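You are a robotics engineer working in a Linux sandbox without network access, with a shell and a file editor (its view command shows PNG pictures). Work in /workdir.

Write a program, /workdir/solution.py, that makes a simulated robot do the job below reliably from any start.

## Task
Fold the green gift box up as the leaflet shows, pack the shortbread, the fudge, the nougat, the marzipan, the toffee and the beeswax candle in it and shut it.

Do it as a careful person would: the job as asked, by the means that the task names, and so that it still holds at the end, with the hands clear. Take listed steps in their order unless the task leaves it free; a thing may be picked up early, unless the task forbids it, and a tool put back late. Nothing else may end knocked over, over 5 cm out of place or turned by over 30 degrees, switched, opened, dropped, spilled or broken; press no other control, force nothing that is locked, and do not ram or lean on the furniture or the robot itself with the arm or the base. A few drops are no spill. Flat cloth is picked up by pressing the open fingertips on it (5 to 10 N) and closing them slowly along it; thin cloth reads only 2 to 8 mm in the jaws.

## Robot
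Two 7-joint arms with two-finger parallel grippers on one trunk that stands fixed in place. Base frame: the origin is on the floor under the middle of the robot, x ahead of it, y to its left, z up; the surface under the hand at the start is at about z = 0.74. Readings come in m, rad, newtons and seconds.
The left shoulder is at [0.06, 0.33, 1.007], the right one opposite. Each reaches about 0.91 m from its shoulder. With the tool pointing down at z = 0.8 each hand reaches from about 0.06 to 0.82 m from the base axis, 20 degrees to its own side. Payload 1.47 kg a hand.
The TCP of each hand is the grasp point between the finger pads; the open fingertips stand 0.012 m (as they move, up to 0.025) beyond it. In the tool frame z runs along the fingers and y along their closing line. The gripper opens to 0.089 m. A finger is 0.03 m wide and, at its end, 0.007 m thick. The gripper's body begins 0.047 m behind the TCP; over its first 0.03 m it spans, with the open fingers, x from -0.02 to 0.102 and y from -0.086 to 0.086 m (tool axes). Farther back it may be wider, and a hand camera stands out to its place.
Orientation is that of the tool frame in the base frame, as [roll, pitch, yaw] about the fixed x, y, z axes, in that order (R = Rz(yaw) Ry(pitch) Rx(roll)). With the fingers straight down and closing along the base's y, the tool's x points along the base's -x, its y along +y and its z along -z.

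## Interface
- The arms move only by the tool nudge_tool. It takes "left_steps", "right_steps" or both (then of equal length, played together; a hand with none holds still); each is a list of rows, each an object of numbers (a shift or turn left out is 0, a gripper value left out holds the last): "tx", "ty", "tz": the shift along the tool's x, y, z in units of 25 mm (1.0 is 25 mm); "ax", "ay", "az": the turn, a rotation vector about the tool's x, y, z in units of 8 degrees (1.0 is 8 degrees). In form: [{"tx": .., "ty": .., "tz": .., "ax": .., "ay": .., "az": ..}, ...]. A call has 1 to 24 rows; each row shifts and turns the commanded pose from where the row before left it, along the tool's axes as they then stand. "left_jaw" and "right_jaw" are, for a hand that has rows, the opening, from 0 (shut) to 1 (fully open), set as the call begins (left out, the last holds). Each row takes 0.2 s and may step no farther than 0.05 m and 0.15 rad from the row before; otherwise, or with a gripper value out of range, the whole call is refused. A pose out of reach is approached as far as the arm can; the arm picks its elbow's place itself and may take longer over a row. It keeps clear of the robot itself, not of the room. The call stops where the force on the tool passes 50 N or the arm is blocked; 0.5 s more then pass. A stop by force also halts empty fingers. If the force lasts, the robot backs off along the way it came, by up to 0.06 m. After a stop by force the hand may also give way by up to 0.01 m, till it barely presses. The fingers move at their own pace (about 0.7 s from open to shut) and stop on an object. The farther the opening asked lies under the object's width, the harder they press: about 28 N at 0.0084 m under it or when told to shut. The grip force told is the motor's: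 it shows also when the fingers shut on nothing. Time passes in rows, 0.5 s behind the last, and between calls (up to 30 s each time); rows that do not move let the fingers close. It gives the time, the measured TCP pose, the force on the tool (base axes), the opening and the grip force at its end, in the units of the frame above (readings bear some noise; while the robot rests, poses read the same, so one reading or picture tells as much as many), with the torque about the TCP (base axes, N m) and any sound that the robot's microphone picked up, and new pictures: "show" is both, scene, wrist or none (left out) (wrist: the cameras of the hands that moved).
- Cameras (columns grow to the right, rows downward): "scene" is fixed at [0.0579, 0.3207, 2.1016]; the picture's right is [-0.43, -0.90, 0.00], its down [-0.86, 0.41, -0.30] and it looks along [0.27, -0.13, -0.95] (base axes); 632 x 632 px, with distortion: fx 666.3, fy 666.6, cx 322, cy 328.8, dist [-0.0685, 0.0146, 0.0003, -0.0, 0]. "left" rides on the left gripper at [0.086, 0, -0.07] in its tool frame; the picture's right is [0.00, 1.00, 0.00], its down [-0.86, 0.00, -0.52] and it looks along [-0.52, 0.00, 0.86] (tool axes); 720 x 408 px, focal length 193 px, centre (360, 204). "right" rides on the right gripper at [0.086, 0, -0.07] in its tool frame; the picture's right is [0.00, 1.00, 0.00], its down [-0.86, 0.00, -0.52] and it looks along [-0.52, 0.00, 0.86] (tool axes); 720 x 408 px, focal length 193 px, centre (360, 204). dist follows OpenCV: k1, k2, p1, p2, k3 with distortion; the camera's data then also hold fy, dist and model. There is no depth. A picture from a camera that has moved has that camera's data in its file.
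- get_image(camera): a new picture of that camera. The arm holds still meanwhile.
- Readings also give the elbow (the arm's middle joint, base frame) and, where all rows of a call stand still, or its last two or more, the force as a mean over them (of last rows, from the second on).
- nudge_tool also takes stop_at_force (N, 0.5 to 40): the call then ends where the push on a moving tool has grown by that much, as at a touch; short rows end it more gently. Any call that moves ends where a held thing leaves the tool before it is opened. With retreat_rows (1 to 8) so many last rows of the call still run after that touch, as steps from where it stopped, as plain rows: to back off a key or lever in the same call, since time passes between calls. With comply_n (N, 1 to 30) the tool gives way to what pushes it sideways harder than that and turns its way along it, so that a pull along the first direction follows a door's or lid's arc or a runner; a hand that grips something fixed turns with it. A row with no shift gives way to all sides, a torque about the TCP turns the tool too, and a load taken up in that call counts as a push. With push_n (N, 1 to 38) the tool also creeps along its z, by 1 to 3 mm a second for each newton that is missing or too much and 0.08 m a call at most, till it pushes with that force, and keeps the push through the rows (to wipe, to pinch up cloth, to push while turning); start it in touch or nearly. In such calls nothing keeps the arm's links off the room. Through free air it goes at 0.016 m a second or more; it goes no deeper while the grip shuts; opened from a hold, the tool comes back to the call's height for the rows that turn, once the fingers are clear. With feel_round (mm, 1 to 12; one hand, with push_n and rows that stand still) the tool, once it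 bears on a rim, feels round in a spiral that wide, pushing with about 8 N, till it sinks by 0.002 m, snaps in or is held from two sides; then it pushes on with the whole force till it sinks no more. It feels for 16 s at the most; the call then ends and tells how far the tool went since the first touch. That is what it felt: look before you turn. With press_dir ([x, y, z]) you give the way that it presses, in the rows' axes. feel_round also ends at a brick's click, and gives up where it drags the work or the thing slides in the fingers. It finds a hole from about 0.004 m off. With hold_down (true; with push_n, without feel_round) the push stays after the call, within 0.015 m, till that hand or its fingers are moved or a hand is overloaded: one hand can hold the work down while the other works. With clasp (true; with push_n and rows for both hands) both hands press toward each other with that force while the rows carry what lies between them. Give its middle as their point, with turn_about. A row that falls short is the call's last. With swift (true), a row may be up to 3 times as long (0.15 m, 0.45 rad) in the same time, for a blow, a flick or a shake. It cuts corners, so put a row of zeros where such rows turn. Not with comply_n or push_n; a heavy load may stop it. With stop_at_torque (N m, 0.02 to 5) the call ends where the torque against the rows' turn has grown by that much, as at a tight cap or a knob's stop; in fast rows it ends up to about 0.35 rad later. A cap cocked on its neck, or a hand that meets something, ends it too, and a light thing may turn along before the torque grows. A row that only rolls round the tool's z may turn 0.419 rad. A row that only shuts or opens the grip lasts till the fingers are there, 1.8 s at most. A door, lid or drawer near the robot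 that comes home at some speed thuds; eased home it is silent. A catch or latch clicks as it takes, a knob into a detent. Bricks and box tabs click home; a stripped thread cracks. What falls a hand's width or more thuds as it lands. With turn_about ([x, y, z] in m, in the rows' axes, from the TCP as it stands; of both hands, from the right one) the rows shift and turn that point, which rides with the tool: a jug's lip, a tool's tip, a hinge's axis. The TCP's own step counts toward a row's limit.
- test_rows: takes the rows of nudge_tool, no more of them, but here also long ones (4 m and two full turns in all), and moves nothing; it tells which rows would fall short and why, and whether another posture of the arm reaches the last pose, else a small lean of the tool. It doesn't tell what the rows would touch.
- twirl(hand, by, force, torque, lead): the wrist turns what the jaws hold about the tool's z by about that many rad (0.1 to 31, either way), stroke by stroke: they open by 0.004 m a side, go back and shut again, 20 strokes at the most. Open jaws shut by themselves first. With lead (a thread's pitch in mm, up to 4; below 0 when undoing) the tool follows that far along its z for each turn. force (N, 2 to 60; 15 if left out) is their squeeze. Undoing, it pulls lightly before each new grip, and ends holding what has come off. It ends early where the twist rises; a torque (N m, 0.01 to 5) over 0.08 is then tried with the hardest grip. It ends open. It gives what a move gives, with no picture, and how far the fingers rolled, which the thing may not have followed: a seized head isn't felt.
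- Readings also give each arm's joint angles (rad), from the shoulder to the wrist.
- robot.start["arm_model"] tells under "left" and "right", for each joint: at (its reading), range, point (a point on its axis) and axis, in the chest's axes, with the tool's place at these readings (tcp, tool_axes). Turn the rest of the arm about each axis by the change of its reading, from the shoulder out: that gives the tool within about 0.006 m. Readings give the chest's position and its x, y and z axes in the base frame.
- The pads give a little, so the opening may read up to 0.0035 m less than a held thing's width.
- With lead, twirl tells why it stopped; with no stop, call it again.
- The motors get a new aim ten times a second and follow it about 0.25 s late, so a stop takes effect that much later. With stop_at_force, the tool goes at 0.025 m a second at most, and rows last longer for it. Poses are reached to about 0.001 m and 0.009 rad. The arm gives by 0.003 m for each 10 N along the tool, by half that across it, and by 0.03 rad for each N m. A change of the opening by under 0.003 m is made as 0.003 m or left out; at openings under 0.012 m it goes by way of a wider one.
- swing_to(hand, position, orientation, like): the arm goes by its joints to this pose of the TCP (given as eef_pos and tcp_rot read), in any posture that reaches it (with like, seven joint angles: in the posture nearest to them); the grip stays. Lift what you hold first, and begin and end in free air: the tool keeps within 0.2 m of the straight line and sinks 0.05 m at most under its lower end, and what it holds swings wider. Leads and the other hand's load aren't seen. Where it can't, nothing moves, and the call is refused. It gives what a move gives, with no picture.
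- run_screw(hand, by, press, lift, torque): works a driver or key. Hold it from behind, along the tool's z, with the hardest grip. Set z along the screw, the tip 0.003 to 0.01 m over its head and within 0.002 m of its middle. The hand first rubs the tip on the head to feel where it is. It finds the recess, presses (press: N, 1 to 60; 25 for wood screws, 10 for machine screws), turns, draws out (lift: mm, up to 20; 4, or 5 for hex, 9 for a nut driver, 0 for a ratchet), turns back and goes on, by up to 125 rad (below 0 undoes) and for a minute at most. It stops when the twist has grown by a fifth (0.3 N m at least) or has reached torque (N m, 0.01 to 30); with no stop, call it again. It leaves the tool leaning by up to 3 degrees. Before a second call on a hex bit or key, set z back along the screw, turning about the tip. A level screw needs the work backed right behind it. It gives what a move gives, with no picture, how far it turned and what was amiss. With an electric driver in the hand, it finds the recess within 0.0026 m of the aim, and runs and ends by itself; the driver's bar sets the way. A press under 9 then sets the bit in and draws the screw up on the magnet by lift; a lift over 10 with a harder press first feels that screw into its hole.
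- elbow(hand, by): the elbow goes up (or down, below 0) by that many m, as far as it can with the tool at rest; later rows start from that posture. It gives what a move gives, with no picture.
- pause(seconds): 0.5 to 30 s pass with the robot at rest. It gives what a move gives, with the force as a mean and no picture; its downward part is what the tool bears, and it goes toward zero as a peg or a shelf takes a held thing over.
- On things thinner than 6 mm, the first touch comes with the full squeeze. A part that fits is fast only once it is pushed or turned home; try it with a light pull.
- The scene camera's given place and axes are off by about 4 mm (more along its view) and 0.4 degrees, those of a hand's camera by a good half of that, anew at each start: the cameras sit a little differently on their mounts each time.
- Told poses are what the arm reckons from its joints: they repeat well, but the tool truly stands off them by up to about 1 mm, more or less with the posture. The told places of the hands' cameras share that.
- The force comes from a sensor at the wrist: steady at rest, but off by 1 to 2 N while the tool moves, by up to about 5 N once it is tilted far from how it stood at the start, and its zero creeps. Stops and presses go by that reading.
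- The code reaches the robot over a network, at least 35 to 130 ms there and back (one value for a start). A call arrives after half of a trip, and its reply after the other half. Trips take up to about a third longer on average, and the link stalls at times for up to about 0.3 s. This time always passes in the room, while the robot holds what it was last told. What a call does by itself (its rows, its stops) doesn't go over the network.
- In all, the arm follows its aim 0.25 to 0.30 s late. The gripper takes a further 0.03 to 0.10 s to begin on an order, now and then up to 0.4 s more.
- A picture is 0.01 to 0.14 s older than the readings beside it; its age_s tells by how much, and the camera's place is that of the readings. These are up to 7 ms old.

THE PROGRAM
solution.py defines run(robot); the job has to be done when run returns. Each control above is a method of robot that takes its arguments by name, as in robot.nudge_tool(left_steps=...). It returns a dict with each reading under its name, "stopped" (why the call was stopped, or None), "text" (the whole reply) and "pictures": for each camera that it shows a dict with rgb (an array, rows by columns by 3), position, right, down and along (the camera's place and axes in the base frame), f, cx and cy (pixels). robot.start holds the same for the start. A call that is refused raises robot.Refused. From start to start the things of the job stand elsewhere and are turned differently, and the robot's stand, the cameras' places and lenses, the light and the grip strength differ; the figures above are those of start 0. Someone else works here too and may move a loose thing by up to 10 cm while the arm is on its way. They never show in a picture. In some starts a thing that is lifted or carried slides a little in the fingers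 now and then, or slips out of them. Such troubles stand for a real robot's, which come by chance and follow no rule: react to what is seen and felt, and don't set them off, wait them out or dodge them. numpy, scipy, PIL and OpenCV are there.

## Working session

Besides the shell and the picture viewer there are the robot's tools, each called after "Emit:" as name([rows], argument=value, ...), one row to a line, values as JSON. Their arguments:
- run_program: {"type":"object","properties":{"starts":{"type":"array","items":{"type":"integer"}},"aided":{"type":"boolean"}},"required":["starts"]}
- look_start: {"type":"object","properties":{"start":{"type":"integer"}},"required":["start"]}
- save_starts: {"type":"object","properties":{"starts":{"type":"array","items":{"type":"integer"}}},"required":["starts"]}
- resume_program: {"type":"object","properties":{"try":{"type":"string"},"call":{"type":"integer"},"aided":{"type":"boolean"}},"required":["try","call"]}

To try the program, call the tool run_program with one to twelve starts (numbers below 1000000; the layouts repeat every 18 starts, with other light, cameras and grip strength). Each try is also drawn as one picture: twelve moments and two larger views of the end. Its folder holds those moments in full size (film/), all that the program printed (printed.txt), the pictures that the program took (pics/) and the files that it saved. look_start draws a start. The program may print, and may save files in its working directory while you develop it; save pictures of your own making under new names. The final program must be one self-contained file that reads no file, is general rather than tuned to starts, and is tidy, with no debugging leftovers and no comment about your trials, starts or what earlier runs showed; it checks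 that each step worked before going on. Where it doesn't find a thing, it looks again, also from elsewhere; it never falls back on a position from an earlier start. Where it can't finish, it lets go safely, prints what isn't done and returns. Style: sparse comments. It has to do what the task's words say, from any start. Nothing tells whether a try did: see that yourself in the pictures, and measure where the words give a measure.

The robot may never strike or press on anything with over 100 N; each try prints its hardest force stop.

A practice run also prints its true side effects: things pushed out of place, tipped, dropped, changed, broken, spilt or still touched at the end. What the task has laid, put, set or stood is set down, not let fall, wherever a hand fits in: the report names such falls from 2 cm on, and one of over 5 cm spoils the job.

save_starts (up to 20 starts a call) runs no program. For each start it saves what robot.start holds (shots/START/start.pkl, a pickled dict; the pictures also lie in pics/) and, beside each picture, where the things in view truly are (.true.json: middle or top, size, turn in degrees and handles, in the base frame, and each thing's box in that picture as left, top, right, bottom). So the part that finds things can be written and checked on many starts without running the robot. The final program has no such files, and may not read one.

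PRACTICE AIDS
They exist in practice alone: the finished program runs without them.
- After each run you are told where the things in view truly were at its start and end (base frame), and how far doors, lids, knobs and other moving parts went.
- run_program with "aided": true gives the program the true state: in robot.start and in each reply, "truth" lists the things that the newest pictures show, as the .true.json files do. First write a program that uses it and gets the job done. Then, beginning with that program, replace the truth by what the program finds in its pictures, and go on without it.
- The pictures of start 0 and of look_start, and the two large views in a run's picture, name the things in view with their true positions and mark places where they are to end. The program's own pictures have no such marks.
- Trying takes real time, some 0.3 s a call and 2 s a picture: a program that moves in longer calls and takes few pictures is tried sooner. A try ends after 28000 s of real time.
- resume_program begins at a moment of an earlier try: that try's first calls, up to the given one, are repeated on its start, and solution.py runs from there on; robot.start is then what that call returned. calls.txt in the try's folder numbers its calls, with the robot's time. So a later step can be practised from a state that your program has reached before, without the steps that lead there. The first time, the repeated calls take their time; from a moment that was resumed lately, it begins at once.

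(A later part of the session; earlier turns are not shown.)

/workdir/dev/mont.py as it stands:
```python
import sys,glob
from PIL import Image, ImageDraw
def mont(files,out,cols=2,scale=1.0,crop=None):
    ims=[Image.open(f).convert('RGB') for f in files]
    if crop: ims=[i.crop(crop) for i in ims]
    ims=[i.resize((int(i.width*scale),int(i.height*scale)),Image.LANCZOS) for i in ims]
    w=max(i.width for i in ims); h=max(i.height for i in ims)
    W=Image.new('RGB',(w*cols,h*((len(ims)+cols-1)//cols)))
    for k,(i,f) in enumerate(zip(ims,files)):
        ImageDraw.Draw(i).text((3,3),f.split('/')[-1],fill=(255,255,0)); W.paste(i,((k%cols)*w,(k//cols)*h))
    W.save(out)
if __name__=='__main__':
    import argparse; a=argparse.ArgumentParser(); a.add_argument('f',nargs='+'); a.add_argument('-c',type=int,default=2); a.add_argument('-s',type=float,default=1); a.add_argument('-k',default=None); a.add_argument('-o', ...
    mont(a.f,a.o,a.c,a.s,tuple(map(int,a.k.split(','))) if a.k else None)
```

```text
truly, at the start (base frame, m): green gift box middle [0.452, 0.079, 0.741], turned -24.0 degrees; shortbread middle [0.416, -0.241, 0.75], turned 169.0 degrees; green gift box inside top [0.452, 0.081, 0.743], turned -24.0 degrees; fudge middle [0.328, -0.165, 0.75], turned 46.0 degrees; nougat middle [0.376, -0.299, 0.75], turned 12.0 degrees; marzipan middle [0.474, -0.158, 0.749], turned 22.0 degrees; toffee middle [0.498, -0.289, 0.749], turned -83.0 degrees; beeswax candle middle [0.548, -0.173, 0.75], turned 122.0 degrees; orange flat plug middle [0.448, -0.405, 0.745], turned -94.0 degrees; brushroll leaflet middle [0.695, -0.261, 0.873], turned 86.0 degrees; orange round plug middle [0.445, -0.451, 0.746], turned -94.0 degrees; green gift box front wall middle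 [0.411, -0.013, 0.741], turned to -0.0 degrees (shut 90.0, open 0.0); green gift box wall top middle [0.4, -0.038, 0.741], turned to -0.0 degrees (shut 90.0, open 0.0); green gift box left front ear middle [0.3, 0.034, 0.741], turned to -0.0 degrees (shut 90.0, open 0.0); green gift box left side middle [0.341, 0.128, 0.741], turned to -0.0 degrees (shut 90.0, open 0.0); orange charging lead middle [0.348, -0.421, 0.742]
truly, at the end (base frame, m): green gift box middle [0.449, 0.044, 0.741], turned 4.0 degrees; orange charging lead middle [0.348, -0.421, 0.742]; orange flat plug middle [0.448, -0.405, 0.745], turned -94.0 degrees; green gift box wall top middle [0.454, -0.029, 0.79], turned to 87.0 degrees (shut 90.0, open 0.0); orange round plug middle [0.445, -0.451, 0.746], turned -94.0 degrees; green gift box front wall middle [0.454, -0.033, 0.766], turned to 89.4 degrees (shut 90.0, open 0.0); green gift box inner wall middle [0.454, -0.025, 0.766], turned to 92.1 degrees (shut 90.0, open 0.0); green gift box lid flap middle [0.454, -0.021, 0.771], turned to 87.4 degrees (shut 90.0, open 0.0); green gift box right front ear middle [0.522, -0.024, 0.766], turned to 89.6 degrees (shut 90.0, open 0.0); red flat plug middle [0.441, -0.505, 0.745], turned -94.0 degrees; red charging lead middle [0.341, -0.521, 0.742]; green gift box left side middle [0.352, 0.037, 0.766], turned to 89.2 degrees (shut 90.0, open 0.0); green gift box left lid wing middle [0.358, 0.042, 0.772], turned to 93.4 degrees (shut 90.0, open 0.0); green gift box lid middle [0.449, 0.051, 0.79], turned to 92.1 degrees (shut 90.0, open 0.0); brushroll leaflet middle [0.695, -0.261, 0.873], turned 86.0 degrees; red round plug middle [0.438, -0.551, 0.746], turned -94.0 degrees
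truly, parts that move: green gift box front wall turns from 90 (shut) to 0 (open) degrees: -0 at the start, -0 to 90.6 on the way, 89.4 at the end; green gift box wall top turns from 90 (shut) to 0 (open) degrees: -0 at the start, -0 to 88 on the way, 87 at the end; green gift box left front ear turns from 90 (shut) to 0 (open) degrees: -0 at the start, -72.6 to 158.1 on the way, 89.6 at the end; green gift box left side turns from 90 (shut) to 0 (open) degrees: -0 at the start, -0 to 159.1 on the way, 89.2 at the end; green gift box inner wall turns from 90 (shut) to 0 (open) degrees: -0 at the start, -0 to 127.6 on the way, 92.1 at the end; green gift box left lid wing turns from 90 (shut) to 0 (open) degrees: 0 at the start, 0 to 168 on the way, 93.4 at the end; green gift box lid turns from 90 (shut) to 0 (open) degrees: 0 at the start, 0 to 92.1 on the way, 92.1 at the end; green gift box lid flap turns from 90 (shut) to 0 (open) degrees: 0 at the start, 0 to 102.6 on the way, 87.4 at the end

start 322: the program ran to its end; ended at 830 s after 480 calls; force stops 0; side effects: none; picture: runs/083_start322/film.png
truly, at the start (base frame, m): green gift box middle [0.551, 0.208, 0.741], turned 0.0 degrees; shortbread middle [0.464, -0.029, 0.75], turned 80.0 degrees; green gift box inside top [0.551, 0.21, 0.743], turned 0.0 degrees; fudge middle [0.589, -0.153, 0.75], turned 135.0 degrees; nougat middle [0.405, -0.154, 0.75], turned 107.0 degrees; marzipan middle [0.494, -0.173, 0.749], turned 4.0 degrees; toffee middle [0.613, -0.02, 0.749], turned -144.0 degrees; beeswax candle middle [0.538, 0.0, 0.75], turned -54.0 degrees; green gift box left side middle [0.431, 0.208, 0.741], turned to -0.0 degrees (shut 90.0, open 0.0); green gift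 box left front ear middle [0.432, 0.105, 0.741], turned to -0.0 degrees (shut 90.0, open 0.0); green gift box front wall middle [0.552, 0.108, 0.741], turned to -0.0 degrees (shut 90.0, open 0.0); green gift box left back ear middle [0.43, 0.308, 0.741], turned to 0.0 degrees (shut 90.0, open 0.0); green gift box wall top middle [0.552, 0.08, 0.741], turned to -0.0 degrees (shut 90.0, open 0.0); green gift box inner wall middle [0.552, 0.053, 0.741], turned to 0.0 degrees (shut 90.0, open 0.0); green gift box back wall middle [0.551, 0.309, 0.741], turned to 0.0 degrees (shut 90.0, open 0.0); green gift box left lid wing middle [0.44, 0.407, 0.741], turned to 0.0 degrees (shut 90.0, open 0.0)
truly, at the end (base frame, m): green gift box middle [0.509, 0.119, 0.741], turned 6.0 degrees; green gift box inside top [0.509, 0.121, 0.743], turned 6.0 degrees; orange charging lead middle [0.413, -0.294, 0.742]; red charging lead middle [0.403, -0.394, 0.742]; orange flat plug middle [0.513, -0.281, 0.745], turned -96.0 degrees; orange round plug middle [0.509, -0.327, 0.746], turned -96.0 degrees; red flat plug middle [0.504, -0.381, 0.745], turned -96.0 degrees; red round plug middle [0.5, -0.426, 0.746], turned -96.0 degrees; yellow flat plug middle [0.494, -0.48, 0.745], turned -96.0 degrees; green gift box wall top middle [0.517, 0.046, 0.79], turned to 89.3 degrees (shut 90.0, open 0.0); green gift box front wall middle [0.518, 0.043, 0.766], turned to 89.4 degrees (shut 90.0, open 0.0); green gift box inner wall middle [0.517, 0.05, 0.766], turned to 89.9 degrees (shut 90.0, open 0.0); green gift box lid flap middle [0.516, 0.054, 0.771], turned to 87.4 degrees (shut 90.0, open 0.0); green gift box back wall middle [0.5, 0.197, 0.766], turned to 87.3 degrees (shut 90.0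, open 0.0); green gift box left side middle [0.413, 0.109, 0.766], turned to 89.6 degrees (shut 90.0, open 0.0); green gift box left lid wing middle [0.418, 0.113, 0.772], turned to 94.0 degrees (shut 90.0, open 0.0)
truly, parts that move: green gift box left side turns from 90 (shut) to 0 (open) degrees: -0 at the start, -0 to 158 on the way, 89.6 at the end; green gift box left front ear turns from 90 (shut) to 0 (open) degrees: -0 at the start, -69.2 to 157.9 on the way, 89.6 at the end; green gift box front wall turns from 90 (shut) to 0 (open) degrees: -0 at the start, -0 to 91.5 on the way, 89.4 at the end; green gift box left back ear turns from 90 (shut) to 0 (open) degrees: 0 at the start, -69.1 to 172 on the way, 89.4 at the end; green gift box wall top turns from 90 (shut) to 0 (open) degrees: -0 at the start, -0 to 92.9 on the way, 89.3 at the end; green gift box inner wall turns from 90 (shut) to 0 (open) degrees: 0 at the start, 0 to 127.7 on the way, 89.9 at the end; green gift box back wall turns from 90 (shut) to 0 (open) degrees: 0 at the start, -0.2 to 90.5 on the way, 87.3 at the end; green gift box left lid wing turns from 90 (shut) to 0 (open) degrees: 0 at the start, 0 to 168.4 on the way, 94 at the end

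start 323: the program ran to its end; ended at 821 s after 470 calls; force stops 0; side effects: none; picture: runs/083_start323/film.png
truly, at the start (base frame, m): green gift box middle [0.4, 0.229, 0.741], turned 2.0 degrees; shortbread middle [0.398, -0.234, 0.75], turned 108.0 degrees; green gift box inside top [0.4, 0.23, 0.743], turned 2.0 degrees; fudge middle [0.319, -0.107, 0.75], turned -61.0 degrees; nougat middle [0.514, -0.124, 0.75], turned 62.0 degrees; marzipan middle [0.348, -0.012, 0.749], turned 172.0 degrees; toffee middle [0.322, -0.212, 0.749], turned 161.0 degrees; beeswax candle middle [0.395, -0.095, 0.75], turned 140.0 degrees; green gift box front wall middle [0.404, 0.128, 0.741], turned to -0.0 degrees (shut 90.0, open 0.0); green gift box wall top middle [0.405, 0.101, 0.741], turned to -0.0 degrees (shut 90.0, open 0.0); green gift box inner wall middle [0.406, 0.074, 0.741], turned to -0.0 degrees (shut 90.0, open 0.0); green gift box right front ear middle [0.525, 0.131, 0.741], turned to -0.0 degrees (shut 90.0, open 0.0); green gift box right side middle [0.521, 0.233, 0.741], turned to 0.0 degrees (shut 90.0, open 0.0); green gift box left front ear middle [0.284, 0.122, 0.741], turned to -0.0 degrees (shut 90.0, open 0.0); green gift box left side middle [0.28, 0.224, 0.741], turned to -0.0 degrees (shut 90.0, open 0.0); green gift box back wall middle [0.396, 0.329, 0.741], turned to -0.0 degrees (shut 90.0, open 0.0)
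truly, at the end (base frame, m): orange charging lead middle [0.334, -0.316, 0.742]; orange flat plug middle [0.433, -0.292, 0.745], turned -89.0 degrees; orange round plug middle [0.434, -0.338, 0.746], turned -89.0 degrees; red flat plug middle [0.435, -0.392, 0.745], turned -89.0 degrees; red charging lead middle [0.336, -0.417, 0.742]; red round plug middle [0.436, -0.438, 0.746], turned -89.0 degrees; yellow flat plug middle [0.437, -0.492, 0.745], turned -89.0 degrees; green gift box wall top middle [0.415, 0.032, 0.79], turned to 88.5 degrees (shut 90.0, open 0.0); green gift box front wall middle [0.415, 0.029, 0.766], turned to 89.4 degrees (shut 90.0, open 0.0); green gift box inner wall middle [0.415, 0.036, 0.766], turned to 90.7 degrees (shut 90.0, open 0.0); green gift box lid flap middle [0.415, 0.04, 0.771], turned to 87.3 degrees (shut 90.0, open 0.0); green gift box right front ear middle [0.483, 0.033, 0.766], turned to 89.6 degrees (shut 90.0, open 0.0); brushroll leaflet middle [0.666, -0.126, 0.873], turned 91.0 degrees; green gift box back wall middle [0.412, 0.183, 0.766], turned to 87.3 degrees (shut 90.0, open 0.0); green gift box lid middle [0.414, 0.113, 0.79], turned to 92.2 degrees (shut 90.0, open 0.0); green gift box left side middle [0.317, 0.104, 0.766], turned to 89.4 degrees (shut 90.0, open 0.0)
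truly, parts that move: green gift box front wall turns from 90 (shut) to 0 (open) degrees: -0 at the start, -0 to 90.7 on the way, 89.4 at the end; green gift box wall top turns from 90 (shut) to 0 (open) degrees: -0 at the start, -0 to 92.3 on the way, 88.5 at the end; green gift box inner wall turns from 90 (shut) to 0 (open) degrees: -0 at the start, -0 to 125.2 on the way, 90.7 at the end; green gift box right front ear turns from 90 (shut) to 0 (open) degrees: -0 at the start, -68.1 to 156.6 on the way, 89.6 at the end; green gift box right side turns from 90 (shut) to 0 (open) degrees: 0 at the start, 0 to 157.8 on the way, 89.4 at the end; green gift box left front ear turns from 90 (shut) to 0 (open) degrees: -0 at the start, -71.9 to 155.3 on the way, 89.6 at the end; green gift box left side turns from 90 (shut) to 0 (open) degrees: -0 at the start, -0 to 158.9 on the way, 89.4 at the end; green gift box back wall turns from 90 (shut) to 0 (open) degrees: -0 at the start, -0.3 to 90.5 on the way, 87.3 at the end
```

```bash
cd /workdir && ls runs/083_start318/pics | grep png | sort -n | tail -85 | tr '\n' ' '; echo; awk '$1>300' runs/083_start318/calls.txt | head -60 | tr '\n' ';'
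```

```text
306_left.png 307_right.png 310_left.png 311_right.png 324_left.png 325_right.png 331_left.png 332_right.png 335_left.png 336_right.png 348_left.png 349_right.png 353_left.png 354_right.png 358_left.png 359_right.png 361_right.png 365_right.png 367_right.png 369_right.png 374_left.png 375_right.png 377_left.png 378_right.png 384_right.png 386_right.png 388_right.png 391_right.png 393_right.png 401_left.png 402_right.png 405_right.png 407_right.png 409_right.png 411_right.png 419_left.png 420_right.png 423_right.png 425_right.png 427_right.png 429_right.png 432_right.png 434_right.png 436_right.png 438_right.png 445_left.png 446_right.png 448_right.png 450_right.png 454_right.png 456_right.png 459_right.png 461_right.png 463_right.png 465_right.png 468_left.png 469_right.png 471_right.png 474_right.png 477_right.png 479_right.png 482_right.png 484_right.png 486_right.png 488_right.png 492_left.png 493_right.png 496_right.png 499_right.png 501_right.png 503_right.png 506_right.png 511_right.png 514_right.png 516_right.png 519_left.png 520_right.png 522_right.png 525_right.png 527_right.png 529_right.png 533_right.png 536_right.png 539_right.png 541_right.png 
301 475.3 s nudge_tool;302 477.7 s nudge_tool;303 478.7 s pause;304 481.1 s nudge_tool;305 481.1 s get_image;306 481.2 s get_image;307 484.5 s nudge_tool;308 487.5 s nudge_tool;309 489.9 s nudge_tool;310 490.0 s get_image;311 490.0 s get_image;312 493.8 s nudge_tool;313 496.4 s nudge_tool;314 497.7 s nudge_tool;315 497.8 s get_image;316 497.9 s get_image;317 501.3 s nudge_tool;318 501.4 s get_image;319 502.6 s swing_to;320 504.8 s nudge_tool;321 504.8 s get_image;322 508.6 s nudge_tool;323 508.6 s get_image;324 511.1 s nudge_tool;325 511.1 s get_image;326 513.4 s nudge_tool;327 515.3 s nudge_tool;328 516.7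 s nudge_tool;329 518.7 s nudge_tool;330 518.7 s get_image;331 518.8 s get_image;332 523.4 s nudge_tool;333 523.4 s get_image;334 523.5 s get_image;335 530.0 s nudge_tool;336 532.4 s nudge_tool;337 533.8 s nudge_tool;338 535.6 s nudge_tool;339 535.6 s get_image;340 539.3 s nudge_tool;341 539.3 s get_image;342 541.2 s nudge_tool;343 541.3 s get_image;344 547.9 s nudge_tool;345 551.9 s nudge_tool;346 551.9 s get_image;347 554.4 s nudge_tool;348 554.5 s get_image;349 556.6 s nudge_tool;350 558.2 s nudge_tool;351 559.6 s nudge_tool;352 562.7 s nudge_tool;353 565.9 s nudge_tool;354 567.9 s nudge_tool;355 567.9 s get_image;356 568.0 s get_image;357 573.8 s nudge_tool;358 578.3 s nudge_tool;359 578.4 s get_image;360 582.0 s nudge_tool;
```

View /workdir/runs/083_start318/film.png

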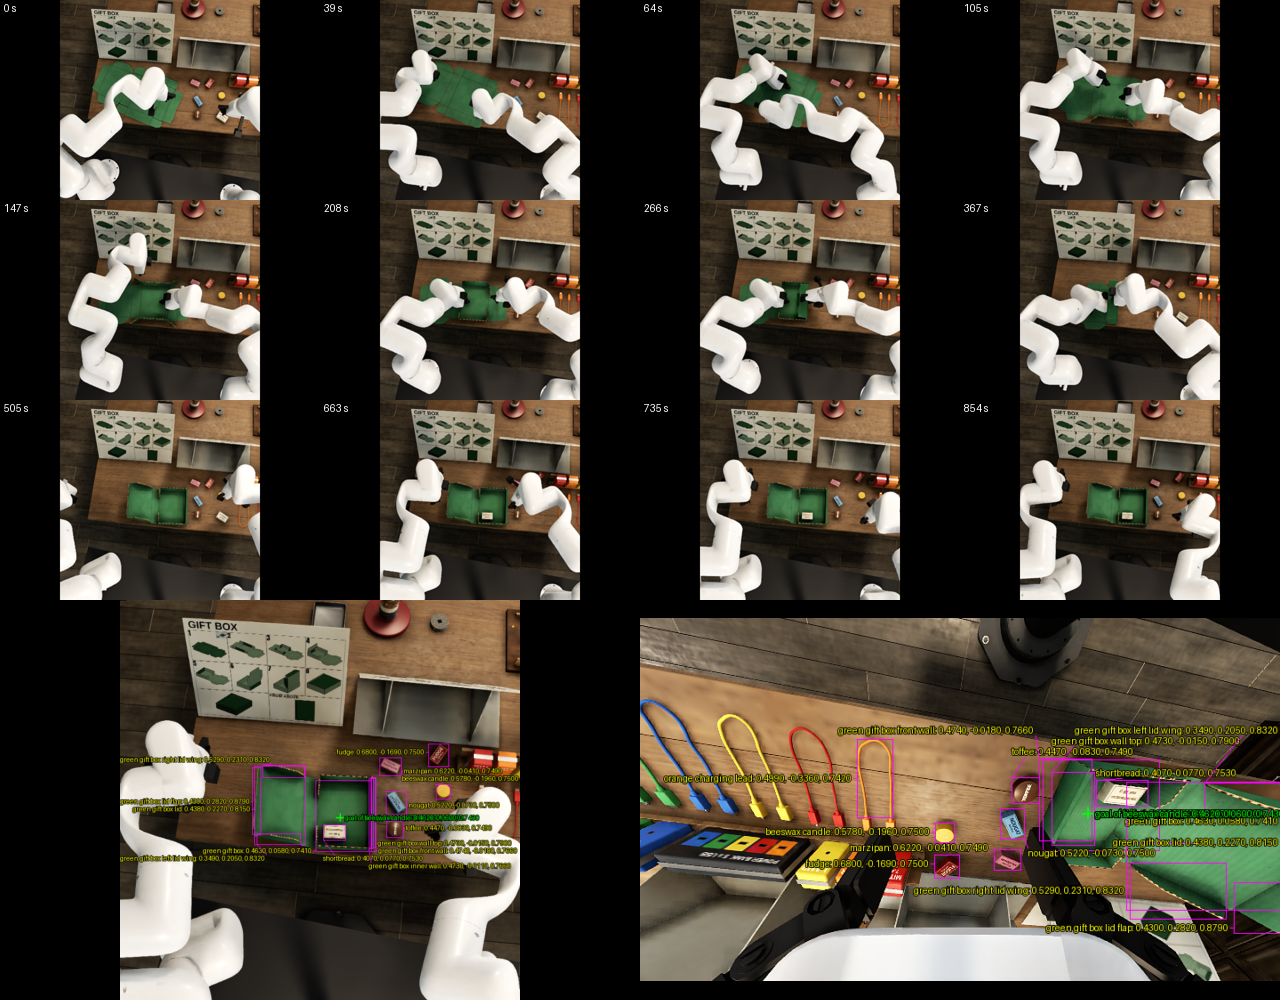

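```bash
cd /workdir && P=runs/083_start318/pics; python dev/mont.py $P/386_right.png $P/388_right.png $P/391_right.png $P/393_right.png $P/402_right.png $P/405_right.png $P/407_right.png $P/409_right.png $P/411_right.png $P/420_right.png $P/423_right.png $P/425_right.png $P/427_right.png $P/429_right.png $P/436_right.png -c 3 -s 0.85; awk '$1>358 && $1<400' runs/083_start318/calls.txt | tr '\n' ';'; cat $P/423_right.json; ls dev
```

```text
359 578.4 s get_image;360 582.0 s nudge_tool;361 582.0 s get_image;362 587.6 s nudge_tool;363 587.9 s get_image;364 590.3 s nudge_tool;365 590.4 s get_image;366 592.5 s nudge_tool;367 593.9 s nudge_tool;368 595.3 s nudge_tool;369 598.5 s nudge_tool;370 601.8 s nudge_tool;371 603.6 s nudge_tool;372 603.7 s get_image;373 603.8 s get_image;374 606.4 s swing_to;375 610.7 s nudge_tool;376 610.7 s get_image;377 612.8 s nudge_tool;378 612.8 s get_image;379 618.4 s nudge_tool;380 618.5 s get_image;381 620.9 s nudge_tool;382 621.0 s get_image;383 625.8 s nudge_tool;384 625.9 s get_image;385 627.8 s nudge_tool;386 627.8 s get_image;387 633.8 s nudge_tool;388 633.8 s get_image;389 636.3 s nudge_tool;390 636.3 s get_image;391 638.5 s nudge_tool;392 640.1 s nudge_tool;393 641.5 s nudge_tool;394 644.7 s nudge_tool;395 647.9 s nudge_tool;396 649.7 s nudge_tool;397 649.7 s get_image;398 649.8 s get_image;399 654.4 s nudge_tool;{"position": [0.3738, -0.3089, 0.9994], "right": [-0.7061, 0.7081, 0.002], "down": [0.6055, 0.6022, 0.5203], "along": [0.3672, 0.3686, -0.854], "f": 193.0, "cx": 360.0, "cy": 204.0, "age_s": 0.097}data.py
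dbg3.py
e1.py
e10.py
e11.py
e12.py
e13.py
e14.py
e15.py
e16.py
e17.py
e18.py
e19.py
e2.py
e20.py
e21.py
e22.py
e23.py
e24.py
e3.py
e4.py
e5.py
e6.py
e7.py
e8.py
e9.py
ed.py
fake.py
fence.py
fitc.py
fold3.py
front.py
kin.py
kin3.py
lib.py
lib0.py
lib1.py
lib2.py
mkres.py
mont.py
off.py
ov.py
pic.py
rig3.py
seq.py
sum.sh
t1.py
t2.py
t3.py
t4.py
tcarve.py
tcol.py
tfind.py
tgeo.py
tpin.py
trim.py
tsearch.py
tsee.py
tspot.py
tsprung.py
vis.py
why.py
why2.py
why3.py
```

View /workdir/pics/m.png

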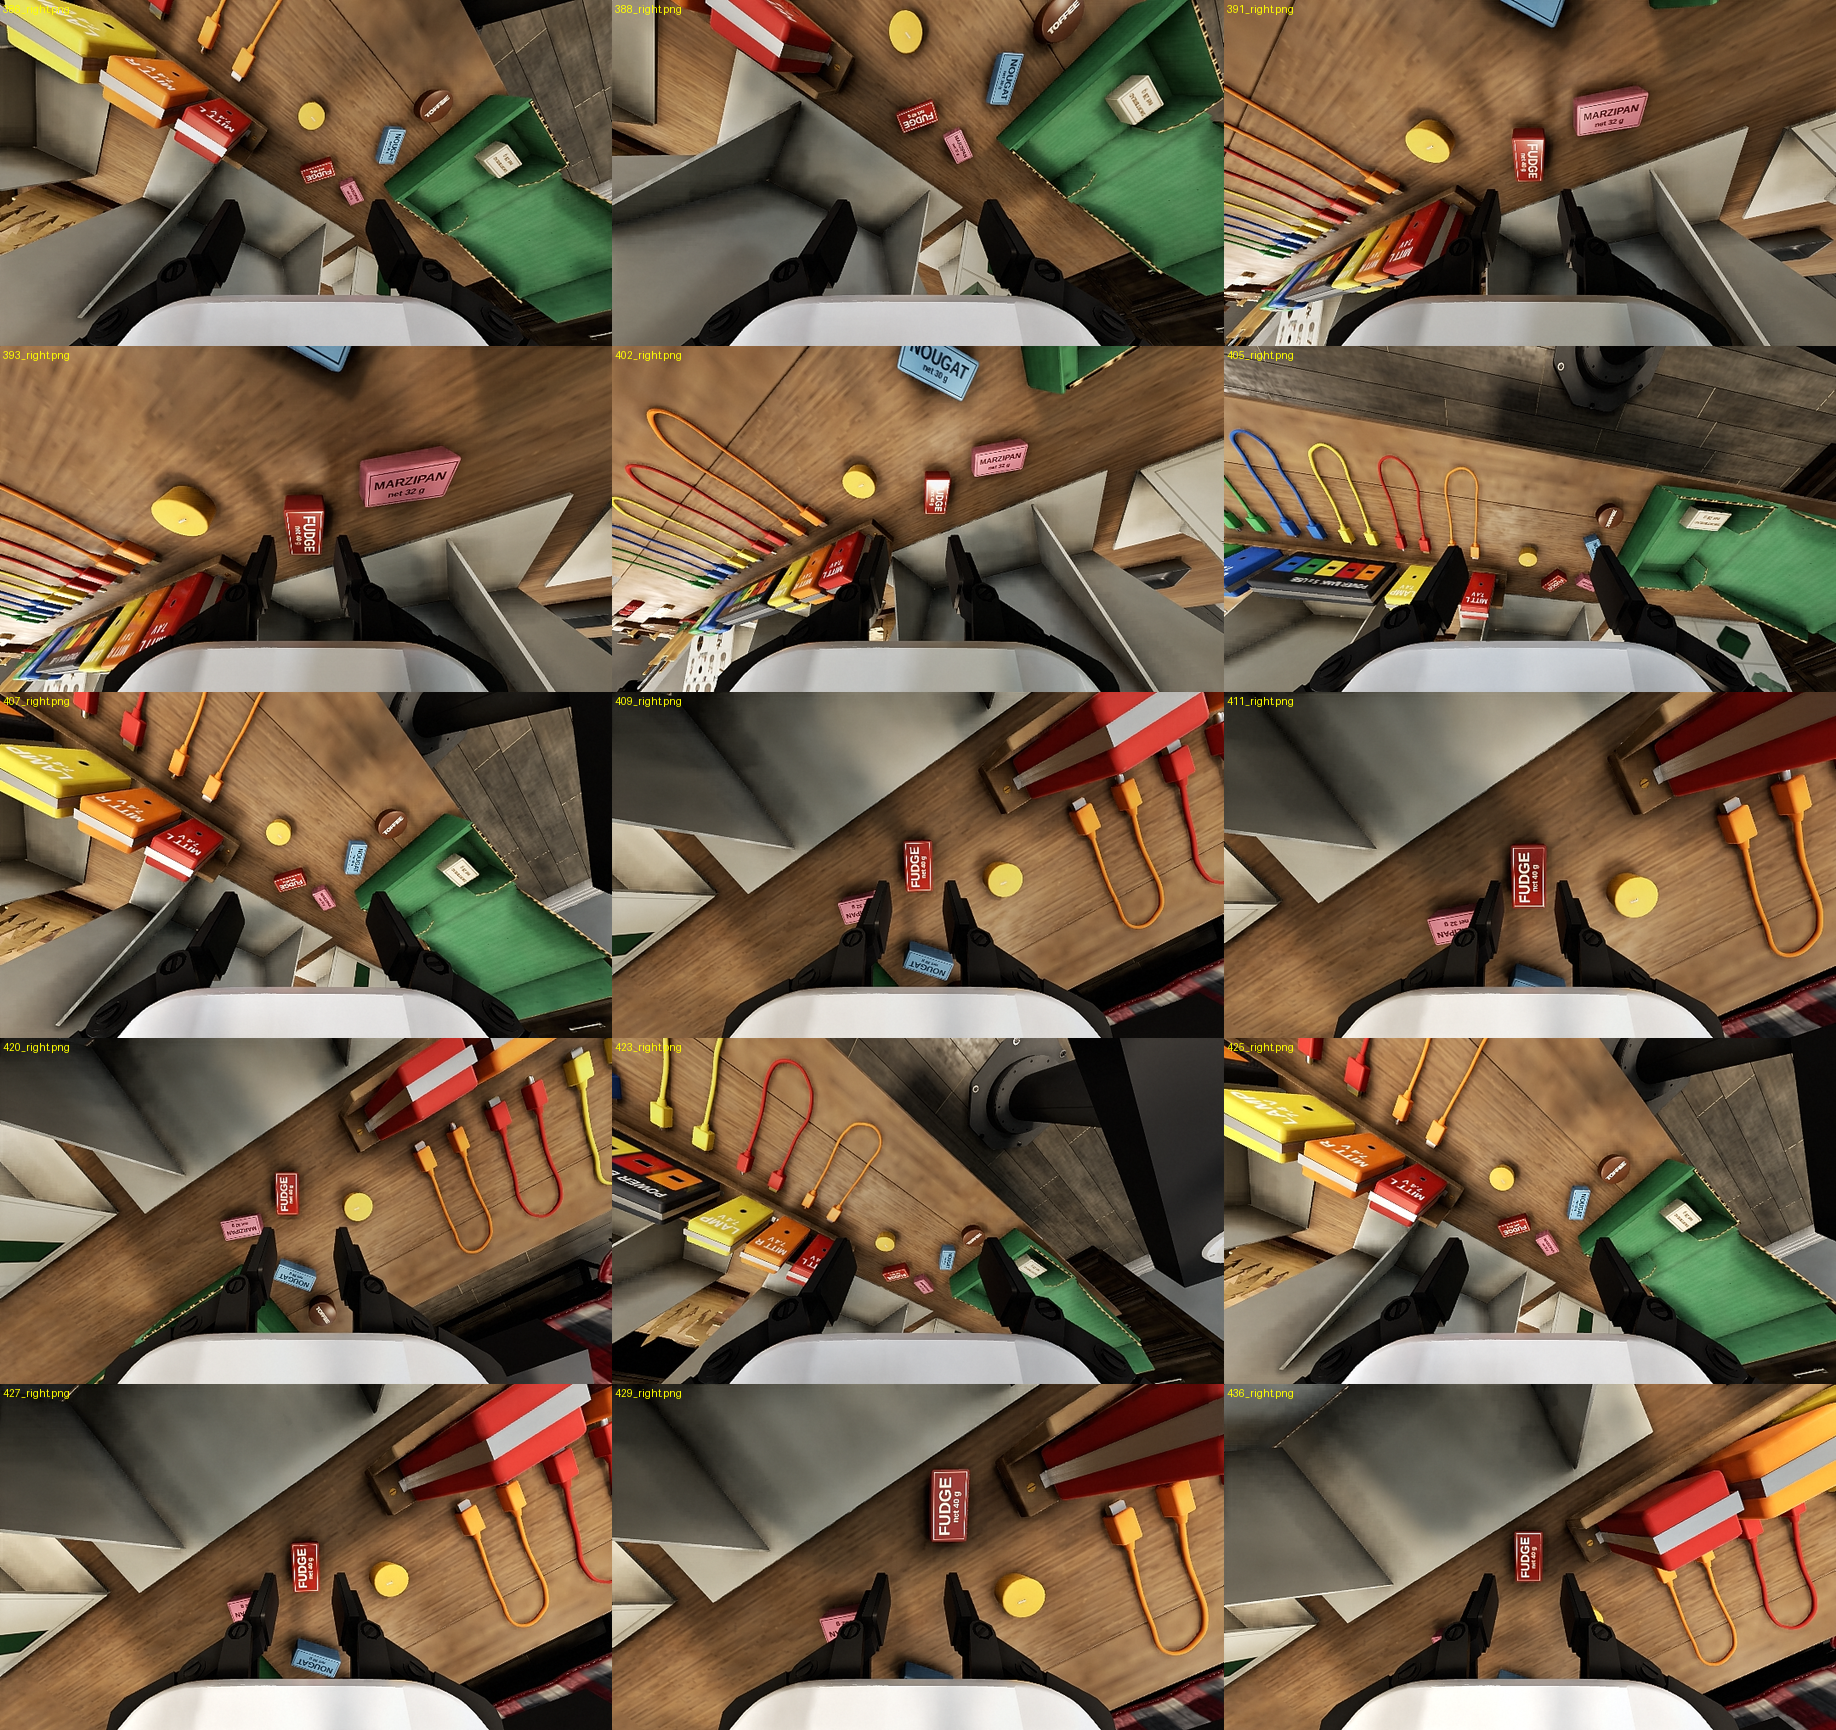

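```bash
cd /workdir && sh b.sh && cat src/z_dev.py && grep -n '# DEV' src/*.py | cut -c1-220; cat dev/mkres.py; cat dev/sum.sh
```

```text
import pickle, time
np.set_printoptions(precision=3, suppress=True, linewidth=200)
_f = open('log.txt', 'w')
_h = open('hist.pkl', 'wb')
TRUTH, CALLS, FRESH = {}, [0], set()
NAMES = {'left side': 'near side', 'right side': 'far side', 'left front ear': 'near front ear', 'right front ear': 'far front ear',
         'left back ear': 'near back ear', 'right back ear': 'far back ear', 'left lid wing': 'near wing', 'right lid wing': 'far wing', 'lid flap': 'tuck'}
SNAP = True


def note(*a):
    _f.write(' '.join(str(x) for x in a) + '\n'); _f.flush()


def keep(*a):
    pickle.dump(a, _h); _h.flush()


def learn(o):
    for t in o.get('truth', []) or []:
        n = t['name'][15:] if 'now' in t else t['name']
        TRUTH[NAMES.get(n, n)] = t; FRESH.add(NAMES.get(n, n))


def trace(g, control, args):
    o = g.last; CALLS[0] += 1; FRESH.clear()
    for l in o['text'].split('\n'):
        if l.strip() and not l.startswith(('clock', 'left_', 'right_', 'chest', 'stopped in', 'left joints', 'right joints')) and ('stops so far' not in l or o['stopped']): note('   |', l[:220])
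    if o['stopped']: note('   stopped:', o['stopped'][:150])
    keep('call', CALLS[0], control, {k: v for k, v in args.items() if 'steps' not in k}, {k: v for k, v in o.items() if k not in ('pictures', 'text', 'truth')})
    gap = segment_gaps(*[g.arm[h].capsules(g.joints(h), g.width(h)) for h in (L, R)]).min()
    if gap < 0.008: note(f'   GAP {gap:.3f}')


def short(n):
    return n if ' ' not in n else ''.join(w[0] for w in n.split()) + ('g' if 'wing' in n else '')


def angles():
    return ' '.join(f"{short(n)}={t['now']:.0f}" for n, t in sorted(TRUTH.items()) if n in FRESH and 'now' in t and abs(t['now']) > 0.5)


def _pictures(s, hands=(L, R)):
    views = []
    for h in hands:
        o = s.robot.get_image(camera=h); CALLS[0] += 1; learn(o); views += s.eyes.views(o)
        views[-1].number = CALLS[0]
    return views


def cams(views):
    return [(v.hand, getattr(v, 'number', 0), {k: x for k, x in v.picture.items() if k != 'rgb'}) for v in views]


def _rep(s, h, tag='', point=TIP, snap=False):
    if snap and SNAP and TRUTH and not DRY(s):
        views = s.pictures([R if h == R or tag in ('pushed', 'cradle', 'down') else L])
        keep('snap', CALLS[0], tag, cams(views), s.box.state.copy(), dict(TRUTH), set(FRESH), dict(s.eyes.mount), s.eyes.gain)
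    note(f"#{CALLS[0]} {tag} t={s.g.last['clock']} {h[0]} p={np.round(s.at(h, point) * 1000, 1)} F={np.round(s.force(h), 1)} ", angles())


def DRY(s):
    return getattr(s.robot, 'dry', False) is True


def true_state(s):
    x = s.box.state.copy(); b = TRUTH['green gift box']
    for n in s.box.names:
        if n in FRESH and (s.box[n] or abs(TRUTH[n]['now']) > 3): x[s.box.slot(n)] = TRUTH[n]['now']
    x[:3] = *b['centre'][:2], b['yaw']
    if b['tilt'] > 5:
        x[:2] -= HALF_V * (1 - np.cos(D(b['tilt']))) * az(b['yaw'] + 90)[:2]
        x[s.box.slot('base')] = b['tilt']; x[s.box.slot('back wall')] = 0
    return x


def _seen(s, folded, views, state=None):
    if DRY(s): return None
    st = s.box.state if state is None else state
    keep('see', CALLS[0], folded, cams(views), s.box.state.copy(), dict(TRUTH), set(FRESH), dict(s.eyes.mount), s.eyes.gain)
    keep('job', CALLS[0], {n: tuple(t) for n, t in s.things.items()}, s.held, (s.g.fence, s.g.slopes), dict(s.g.cmd), dict(s.g.jaw), dict(s.g.zero), st, dict(s.g.rise))
    text = f"#{CALLS[0]} see {folded} t={s.g.last['clock']} agree={s.eyes.agreement(st, views).sum(1).round()} d={((st - s.box.state)[:3] * (1000, 1000, 1)).round(1)}"
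    if not TRUTH:
        note(text, ' '.join(f'{short(n)}={st[s.box.slot(n)]:.0f}' for n in s.box.names if st[s.box.slot(n)]))
        return state
    x = true_state(s); e = st - x
    note(text, 'err', (e[:3] * (1000, 1000, 1)).round(1), ' '.join(f'{short(n)}={x[i]:.0f}' + (f'({e[i]:+.0f})' if abs(e[i]) > 3 else '') + '?' * (n not in FRESH and n != 'base') for n in s.box.names for i in [s.box.slot(n)] if st[i] or x[i]))


def _spotted(s, name, views, sighting):
    if DRY(s): return
    keep('spot', CALLS[0], name, cams(views), s.box.state.copy(), dict(TRUTH), set(FRESH), dict(s.eyes.mount), s.eyes.gain, tuple(sighting))
    text = f'#{CALLS[0]} spot{len(views)} {name.split()[-1]} {sighting.score:.2f} local {(s.local(sighting.middle) * 1000).round(1)} {sighting.yaw}' + ' SIDE' * (sighting.size != THINGS[name])
    if name in FRESH:
        t = TRUTH[name]; text += f" err {((sighting.middle[:2] - t['centre'][:2]) * 1000).round(1)} {(sighting.yaw - t['yaw'] + 90) % 180 - 90:.0f} tilt {t['tilt']} z {t['foot_top_z']}"
    note(text)


Bench.rep, Bench.seen, Bench.pictures, Bench.spotted = _rep, _seen, _pictures, _spotted
src/c_rig.py:63:        trace(self, control, args)  # DEV
src/c_rig.py:146:                note('straighten', h, q.round(2))  # DEV
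src/c_rig.py:265:                note('resync', np.round((p - goal[0]) * 1000, 1), np.round(logrot(M @ goal[1].T), 3))  # DEV
src/d_bench.py:76:        note(f'arrange {best[1].hand} score {best[3]:.2f} cost {best[1].cost:.2f} 0 moves {len(best[2])} {np.round(split(self.axes.T @ best[1].keys[0][1])[1])}')  # DEV
src/d_bench.py:113:            self.seen('survey', views)  # DEV
src/d_bench.py:125:        note('rise', h, self.g.rise[h])  # DEV
src/d_bench.py:133:            self.spotted(name, views, thing)  # DEV
src/d_bench.py:162:            self.seen(folded, views, state)  # DEV
src/d_bench.py:214:                kept = score, cost  # DEV
src/d_bench.py:217:        note(f'arrange {best[1].hand} score {kept[0]:.2f} cost {best[1].cost:.2f} {kept[1]:.2f} moves {len(best[4])} hold {best[2][0]} {np.round(split(best[2][1])[1])} {np.round(np.degrees(split(best[2
src/d_bench.py:250:            self.rep(h, 'hold', lowest(M))  # DEV
src/d_bench.py:312:        note('berth', self.box.state[:3], shift)  # DEV
src/d_bench.py:328:        self.rep(h, 'pinch')  # DEV
src/e_job.py:32:        note('STEP', what, args[:1])  # DEV
src/e_job.py:52:            note('RETRY', str(mishap)[:40])  # DEV
src/e_job.py:67:            self.rep(h, 'room', pad(M, out))  # DEV
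src/e_job.py:80:            self.rep(h, f'a{goal}', touch)  # DEV
src/e_job.py:89:            self.rep(h, 'in', touch)  # DEV
src/e_job.py:91:            self.rep(h, 'in', touch)  # DEV
src/e_job.py:137:        self.rep(h, 'over')  # DEV
src/e_job.py:140:            self.rep(h, 'squash', snap=True)  # DEV
src/e_job.py:171:        note('ear', su, sv, np.round(split(way.detail)[1]), np.round(np.degrees(split(way.detail)[0])))  # DEV
src/e_job.py:174:        self.rep(h, 'ear')  # DEV
src/e_job.py:194:        self.rep(R, f'pinch {g.width(R)}')  # DEV
src/e_job.py:196:        self.rep(R, 'raised')  # DEV
src/e_job.py:228:            self.rep(R, 'roll', pad(M, 90, w) * (0, 1, 1), snap=True)  # DEV
src/e_job.py:244:        self.rep(R, f"w {jaw} {self.g.width(R)} {self.g.last['right_finger_force']}", snap=jaw == 0)  # DEV
src/e_job.py:257:        self.seen((), views, state)  # DEV
src/e_job.py:267:            self.rep(L, f'press {down}', lowest(pose[1]))  # DEV
src/e_job.py:274:            self.rep(L, 'L', lowest(pose[1]))  # DEV
src/e_job.py:304:        self.rep(R, 'bear', corner)  # DEV
src/e_job.py:306:        self.rep(R, 'tipped', corner, snap=True)  # DEV
src/e_job.py:324:        self.rep(h, 'ridge', snap=True)  # DEV
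src/e_job.py:372:        self.spotted(name, views, thing)  # DEV
src/e_job.py:418:            self.rep(h, f"grip {size} {g.width(h)} {g.last[h + '_finger_force']}")  # DEV
src/e_job.py:464:            self.rep(h, f"set {g.width(h)} {g.last[h + '_finger_force']}")  # DEV
src/e_job.py:493:        self.rep(L, 'pushed', snap=True)  # DEV
src/e_job.py:495:        self.rep(L, 'cradle', snap=True)  # DEV
src/e_job.py:499:        self.rep(R, 'outside', snap=True)  # DEV
src/e_job.py:501:        self.rep(R, 'tucked', snap=True)  # DEV
src/e_job.py:503:        self.rep(L, 'down', snap=True)  # DEV
src/e_job.py:507:        self.rep(R, 'home', snap=True)  # DEV
src/e_job.py:561:        note('DONE')  # DEV
src/e_job.py:563:        note('FAILED', why)  # DEV
"""mkres.py RUN:CALL ... -> /tmp/res.py"""
import sys,pickle,base64,zlib; sys.path.insert(0,'/workdir/dev')
from lib import *
S={}
for a in sys.argv[1:]:
    run,n=a.split(':'); n=int(n); H=hist(run)
    see=[r for r in H if r[0]=='see' and r[1]<=n][-1]; job=[r for r in H if r[0]=='job' and r[1]<=n][-1]
    if job[1]!=n:
        for r in H:
            if r[0]=='spot' and job[1]<r[1]<=n and r[9][0]>.42: job[2][r[2]]=r[9]
    st=pickle.load(open(f"/workdir/shots/{int(run.split('start')[1]) if os.path.exists('/workdir/shots/'+run.split('start')[1]) else int(run.split('start')[1]) % 18}/start.pkl",'rb'))
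    clock=[float(l.split()[1]) for l in open(f'/workdir/runs/{run}/calls.txt') if l.split()[0]==str(n)][0]
    S[clock]=({k:st[k] for k in ('arm_model','chest axes','chest position')},see[7],see[8],job,n)
open('/tmp/res.py','w').write(f'''

def resumed(robot):
    import base64, zlib
    S = pickle.loads(zlib.decompress(base64.b64decode({base64.b64encode(zlib.compress(pickle.dumps(S)))!r})))
    extra, mount, gain, rec, n = S[min(S, key=lambda c: abs(c - robot.start['clock']))]
    robot.start.update(extra)
    j = Job.__new__(Job)
    j.robot, j.g, j.eyes = robot, Hands(robot), Eyes.__new__(Eyes)
    j.eyes.box, j.eyes.mount, j.eyes.gain = Box(), mount, gain
    j.box, g = j.eyes.box, j.g
    _, _, things, j.held, (g.fence, g.slopes), g.cmd, g.jaw, g.zero, j.box.state = rec[:9]
    j.chosen, j.spoilt, j.fallen = None, [], None
    if len(rec) > 9: g.rise = rec[9]
    if rec[1] != n: j.held, g.cmd, g.jaw = None, {{h: g.pose(h) for h in (L, R)}}, {{h: g.width(h) for h in (L, R)}}
    j.things = {{k: Thing(*t) for k, t in things.items()}}
    j.last_seen, j.doing, j.creases = j.box.state.copy(), '', ['near side']
    j.moored = {{k: j.box.state[:3].copy() for k in MOORINGS}}
    CALLS[0] = n; j.box.locked = j.box['front wall'] > 80
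    learn(robot.start)
    note('resumed', n, robot.start['clock'])
    return j
''')
for d in runs/$1_start*; do echo "== $d $(grep -c RETRY $d/log.txt) retries"; awk '/^STEP/{s=$0} /RETRY|FAILED|stopped:|GAP/{print "  " substr(s,6,40) " :: " substr($0,1,110)}' $d/log.txt | uniq -c; done
```

Emit:
run_program(starts=[318])

```text
start 318: the program ran to its end; ended at 994 s after 592 calls; force stops 0; side effects: none; picture: runs/084_start318/film.png
truly, at the start (base frame, m): green gift box middle [0.497, 0.208, 0.741], turned -12.0 degrees; shortbread middle [0.459, -0.217, 0.75], turned -113.0 degrees; green gift box inside top [0.498, 0.209, 0.743], turned -12.0 degrees; fudge middle [0.636, -0.121, 0.75], turned -25.0 degrees; nougat middle [0.522, -0.073, 0.75], turned 42.0 degrees; marzipan middle [0.622, -0.041, 0.749], turned 75.0 degrees; toffee middle [0.447, -0.083, 0.749], turned -173.0 degrees; beeswax candle middle [0.578, -0.196, 0.75], turned 88.0 degrees; green gift box front wall middle [0.477, 0.109, 0.741], turned to -0.0 degrees (shut 90.0, open 0.0); green gift box wall top middle [0.471, 0.082, 0.741], turned to -0.0 degrees (shut 90.0, open 0.0); green gift box left front ear middle [0.358, 0.132, 0.741], turned to -0.0 degrees (shut 90.0, open 0.0); green gift box inner wall middle [0.466, 0.056, 0.741], turned to -0.0 degrees (shut 90.0, open 0.0); green gift box left side middle [0.379, 0.232, 0.741], turned to -0.0 degrees (shut 90.0, open 0.0); green gift box right front ear middle [0.594, 0.083, 0.741], turned to -0.0 degrees (shut 90.0, open 0.0); green gift box right side middle [0.615, 0.183, 0.741], turned to 0.0 degrees (shut 90.0, open 0.0); green gift box back wall middle [0.518, 0.306, 0.741], turned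 to -0.0 degrees (shut 90.0, open 0.0)
truly, at the end (base frame, m): green gift box middle [0.45, 0.041, 0.741], turned 14.0 degrees; shortbread middle [0.393, 0.054, 0.753], turned -76.0 degrees; green gift box inside top [0.449, 0.042, 0.743], turned 14.0 degrees; fudge middle [0.479, -0.073, 0.763], turned -76.0 degrees; nougat middle [0.522, -0.073, 0.75], turned 43.0 degrees; marzipan middle [0.622, -0.041, 0.749], turned 75.0 degrees; toffee middle [0.446, -0.083, 0.749], turned -173.0 degrees; beeswax candle middle [0.578, -0.196, 0.75], turned 88.0 degrees; green gift box lid flap middle [0.396, 0.26, 0.88], turned to 52.8 degrees (shut 90.0, open 0.0); green gift box wall top middle [0.467, -0.031, 0.79], turned to 88.2 degrees (shut 90.0, open 0.0); green gift box front wall middle [0.468, -0.034, 0.766], turned to 89.4 degrees (shut 90.0, open 0.0); green gift box inner wall middle [0.466, -0.027, 0.766], turned to 90.9 degrees (shut 90.0, open 0.0); orange charging lead middle [0.499, -0.336, 0.742]; green gift box right lid wing middle [0.5, 0.219, 0.832], turned to 94.4 degrees (shut 90.0, open 0.0); green gift box lid middle [0.409, 0.206, 0.816], turned to 0.1 degrees (shut 90.0, open 0.0); green gift box left side middle [0.355, 0.018, 0.766], turned to 89.2 degrees (shut 90.0, open 0.0)
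truly, parts that move: green gift box front wall turns from 90 (shut) to 0 (open) degrees: -0 at the start, -0 to 90.7 on the way, 89.4 at the end; green gift box wall top turns from 90 (shut) to 0 (open) degrees: -0 at the start, -0 to 89.1 on the way, 88.2 at the end; green gift box left front ear turns from 90 (shut) to 0 (open) degrees: -0 at the start, -69 to 158.3 on the way, 89.6 at the end; green gift box inner wall turns from 90 (shut) to 0 (open) degrees: -0 at the start, -0 to 127.1 on the way, 90.9 at the end; green gift box left side turns from 90 (shut) to 0 (open) degrees: -0 at the start, -0 to 158 on the way, 89.2 at the end; green gift box right front ear turns from 90 (shut) to 0 (open) degrees: -0 at the start, -70 to 157.8 on the way, 89.6 at the end; green gift box right side turns from 90 (shut) to 0 (open) degrees: 0 at the start, 0 to 158.3 on the way, 89.2 at the end; green gift box back wall turns from 90 (shut) to 0 (open) degrees: -0 at the start, -0.7 to 89.8 on the way, 38.2 at the end
Not done: packing the fudge and all that follows (the fudge is not found).
```

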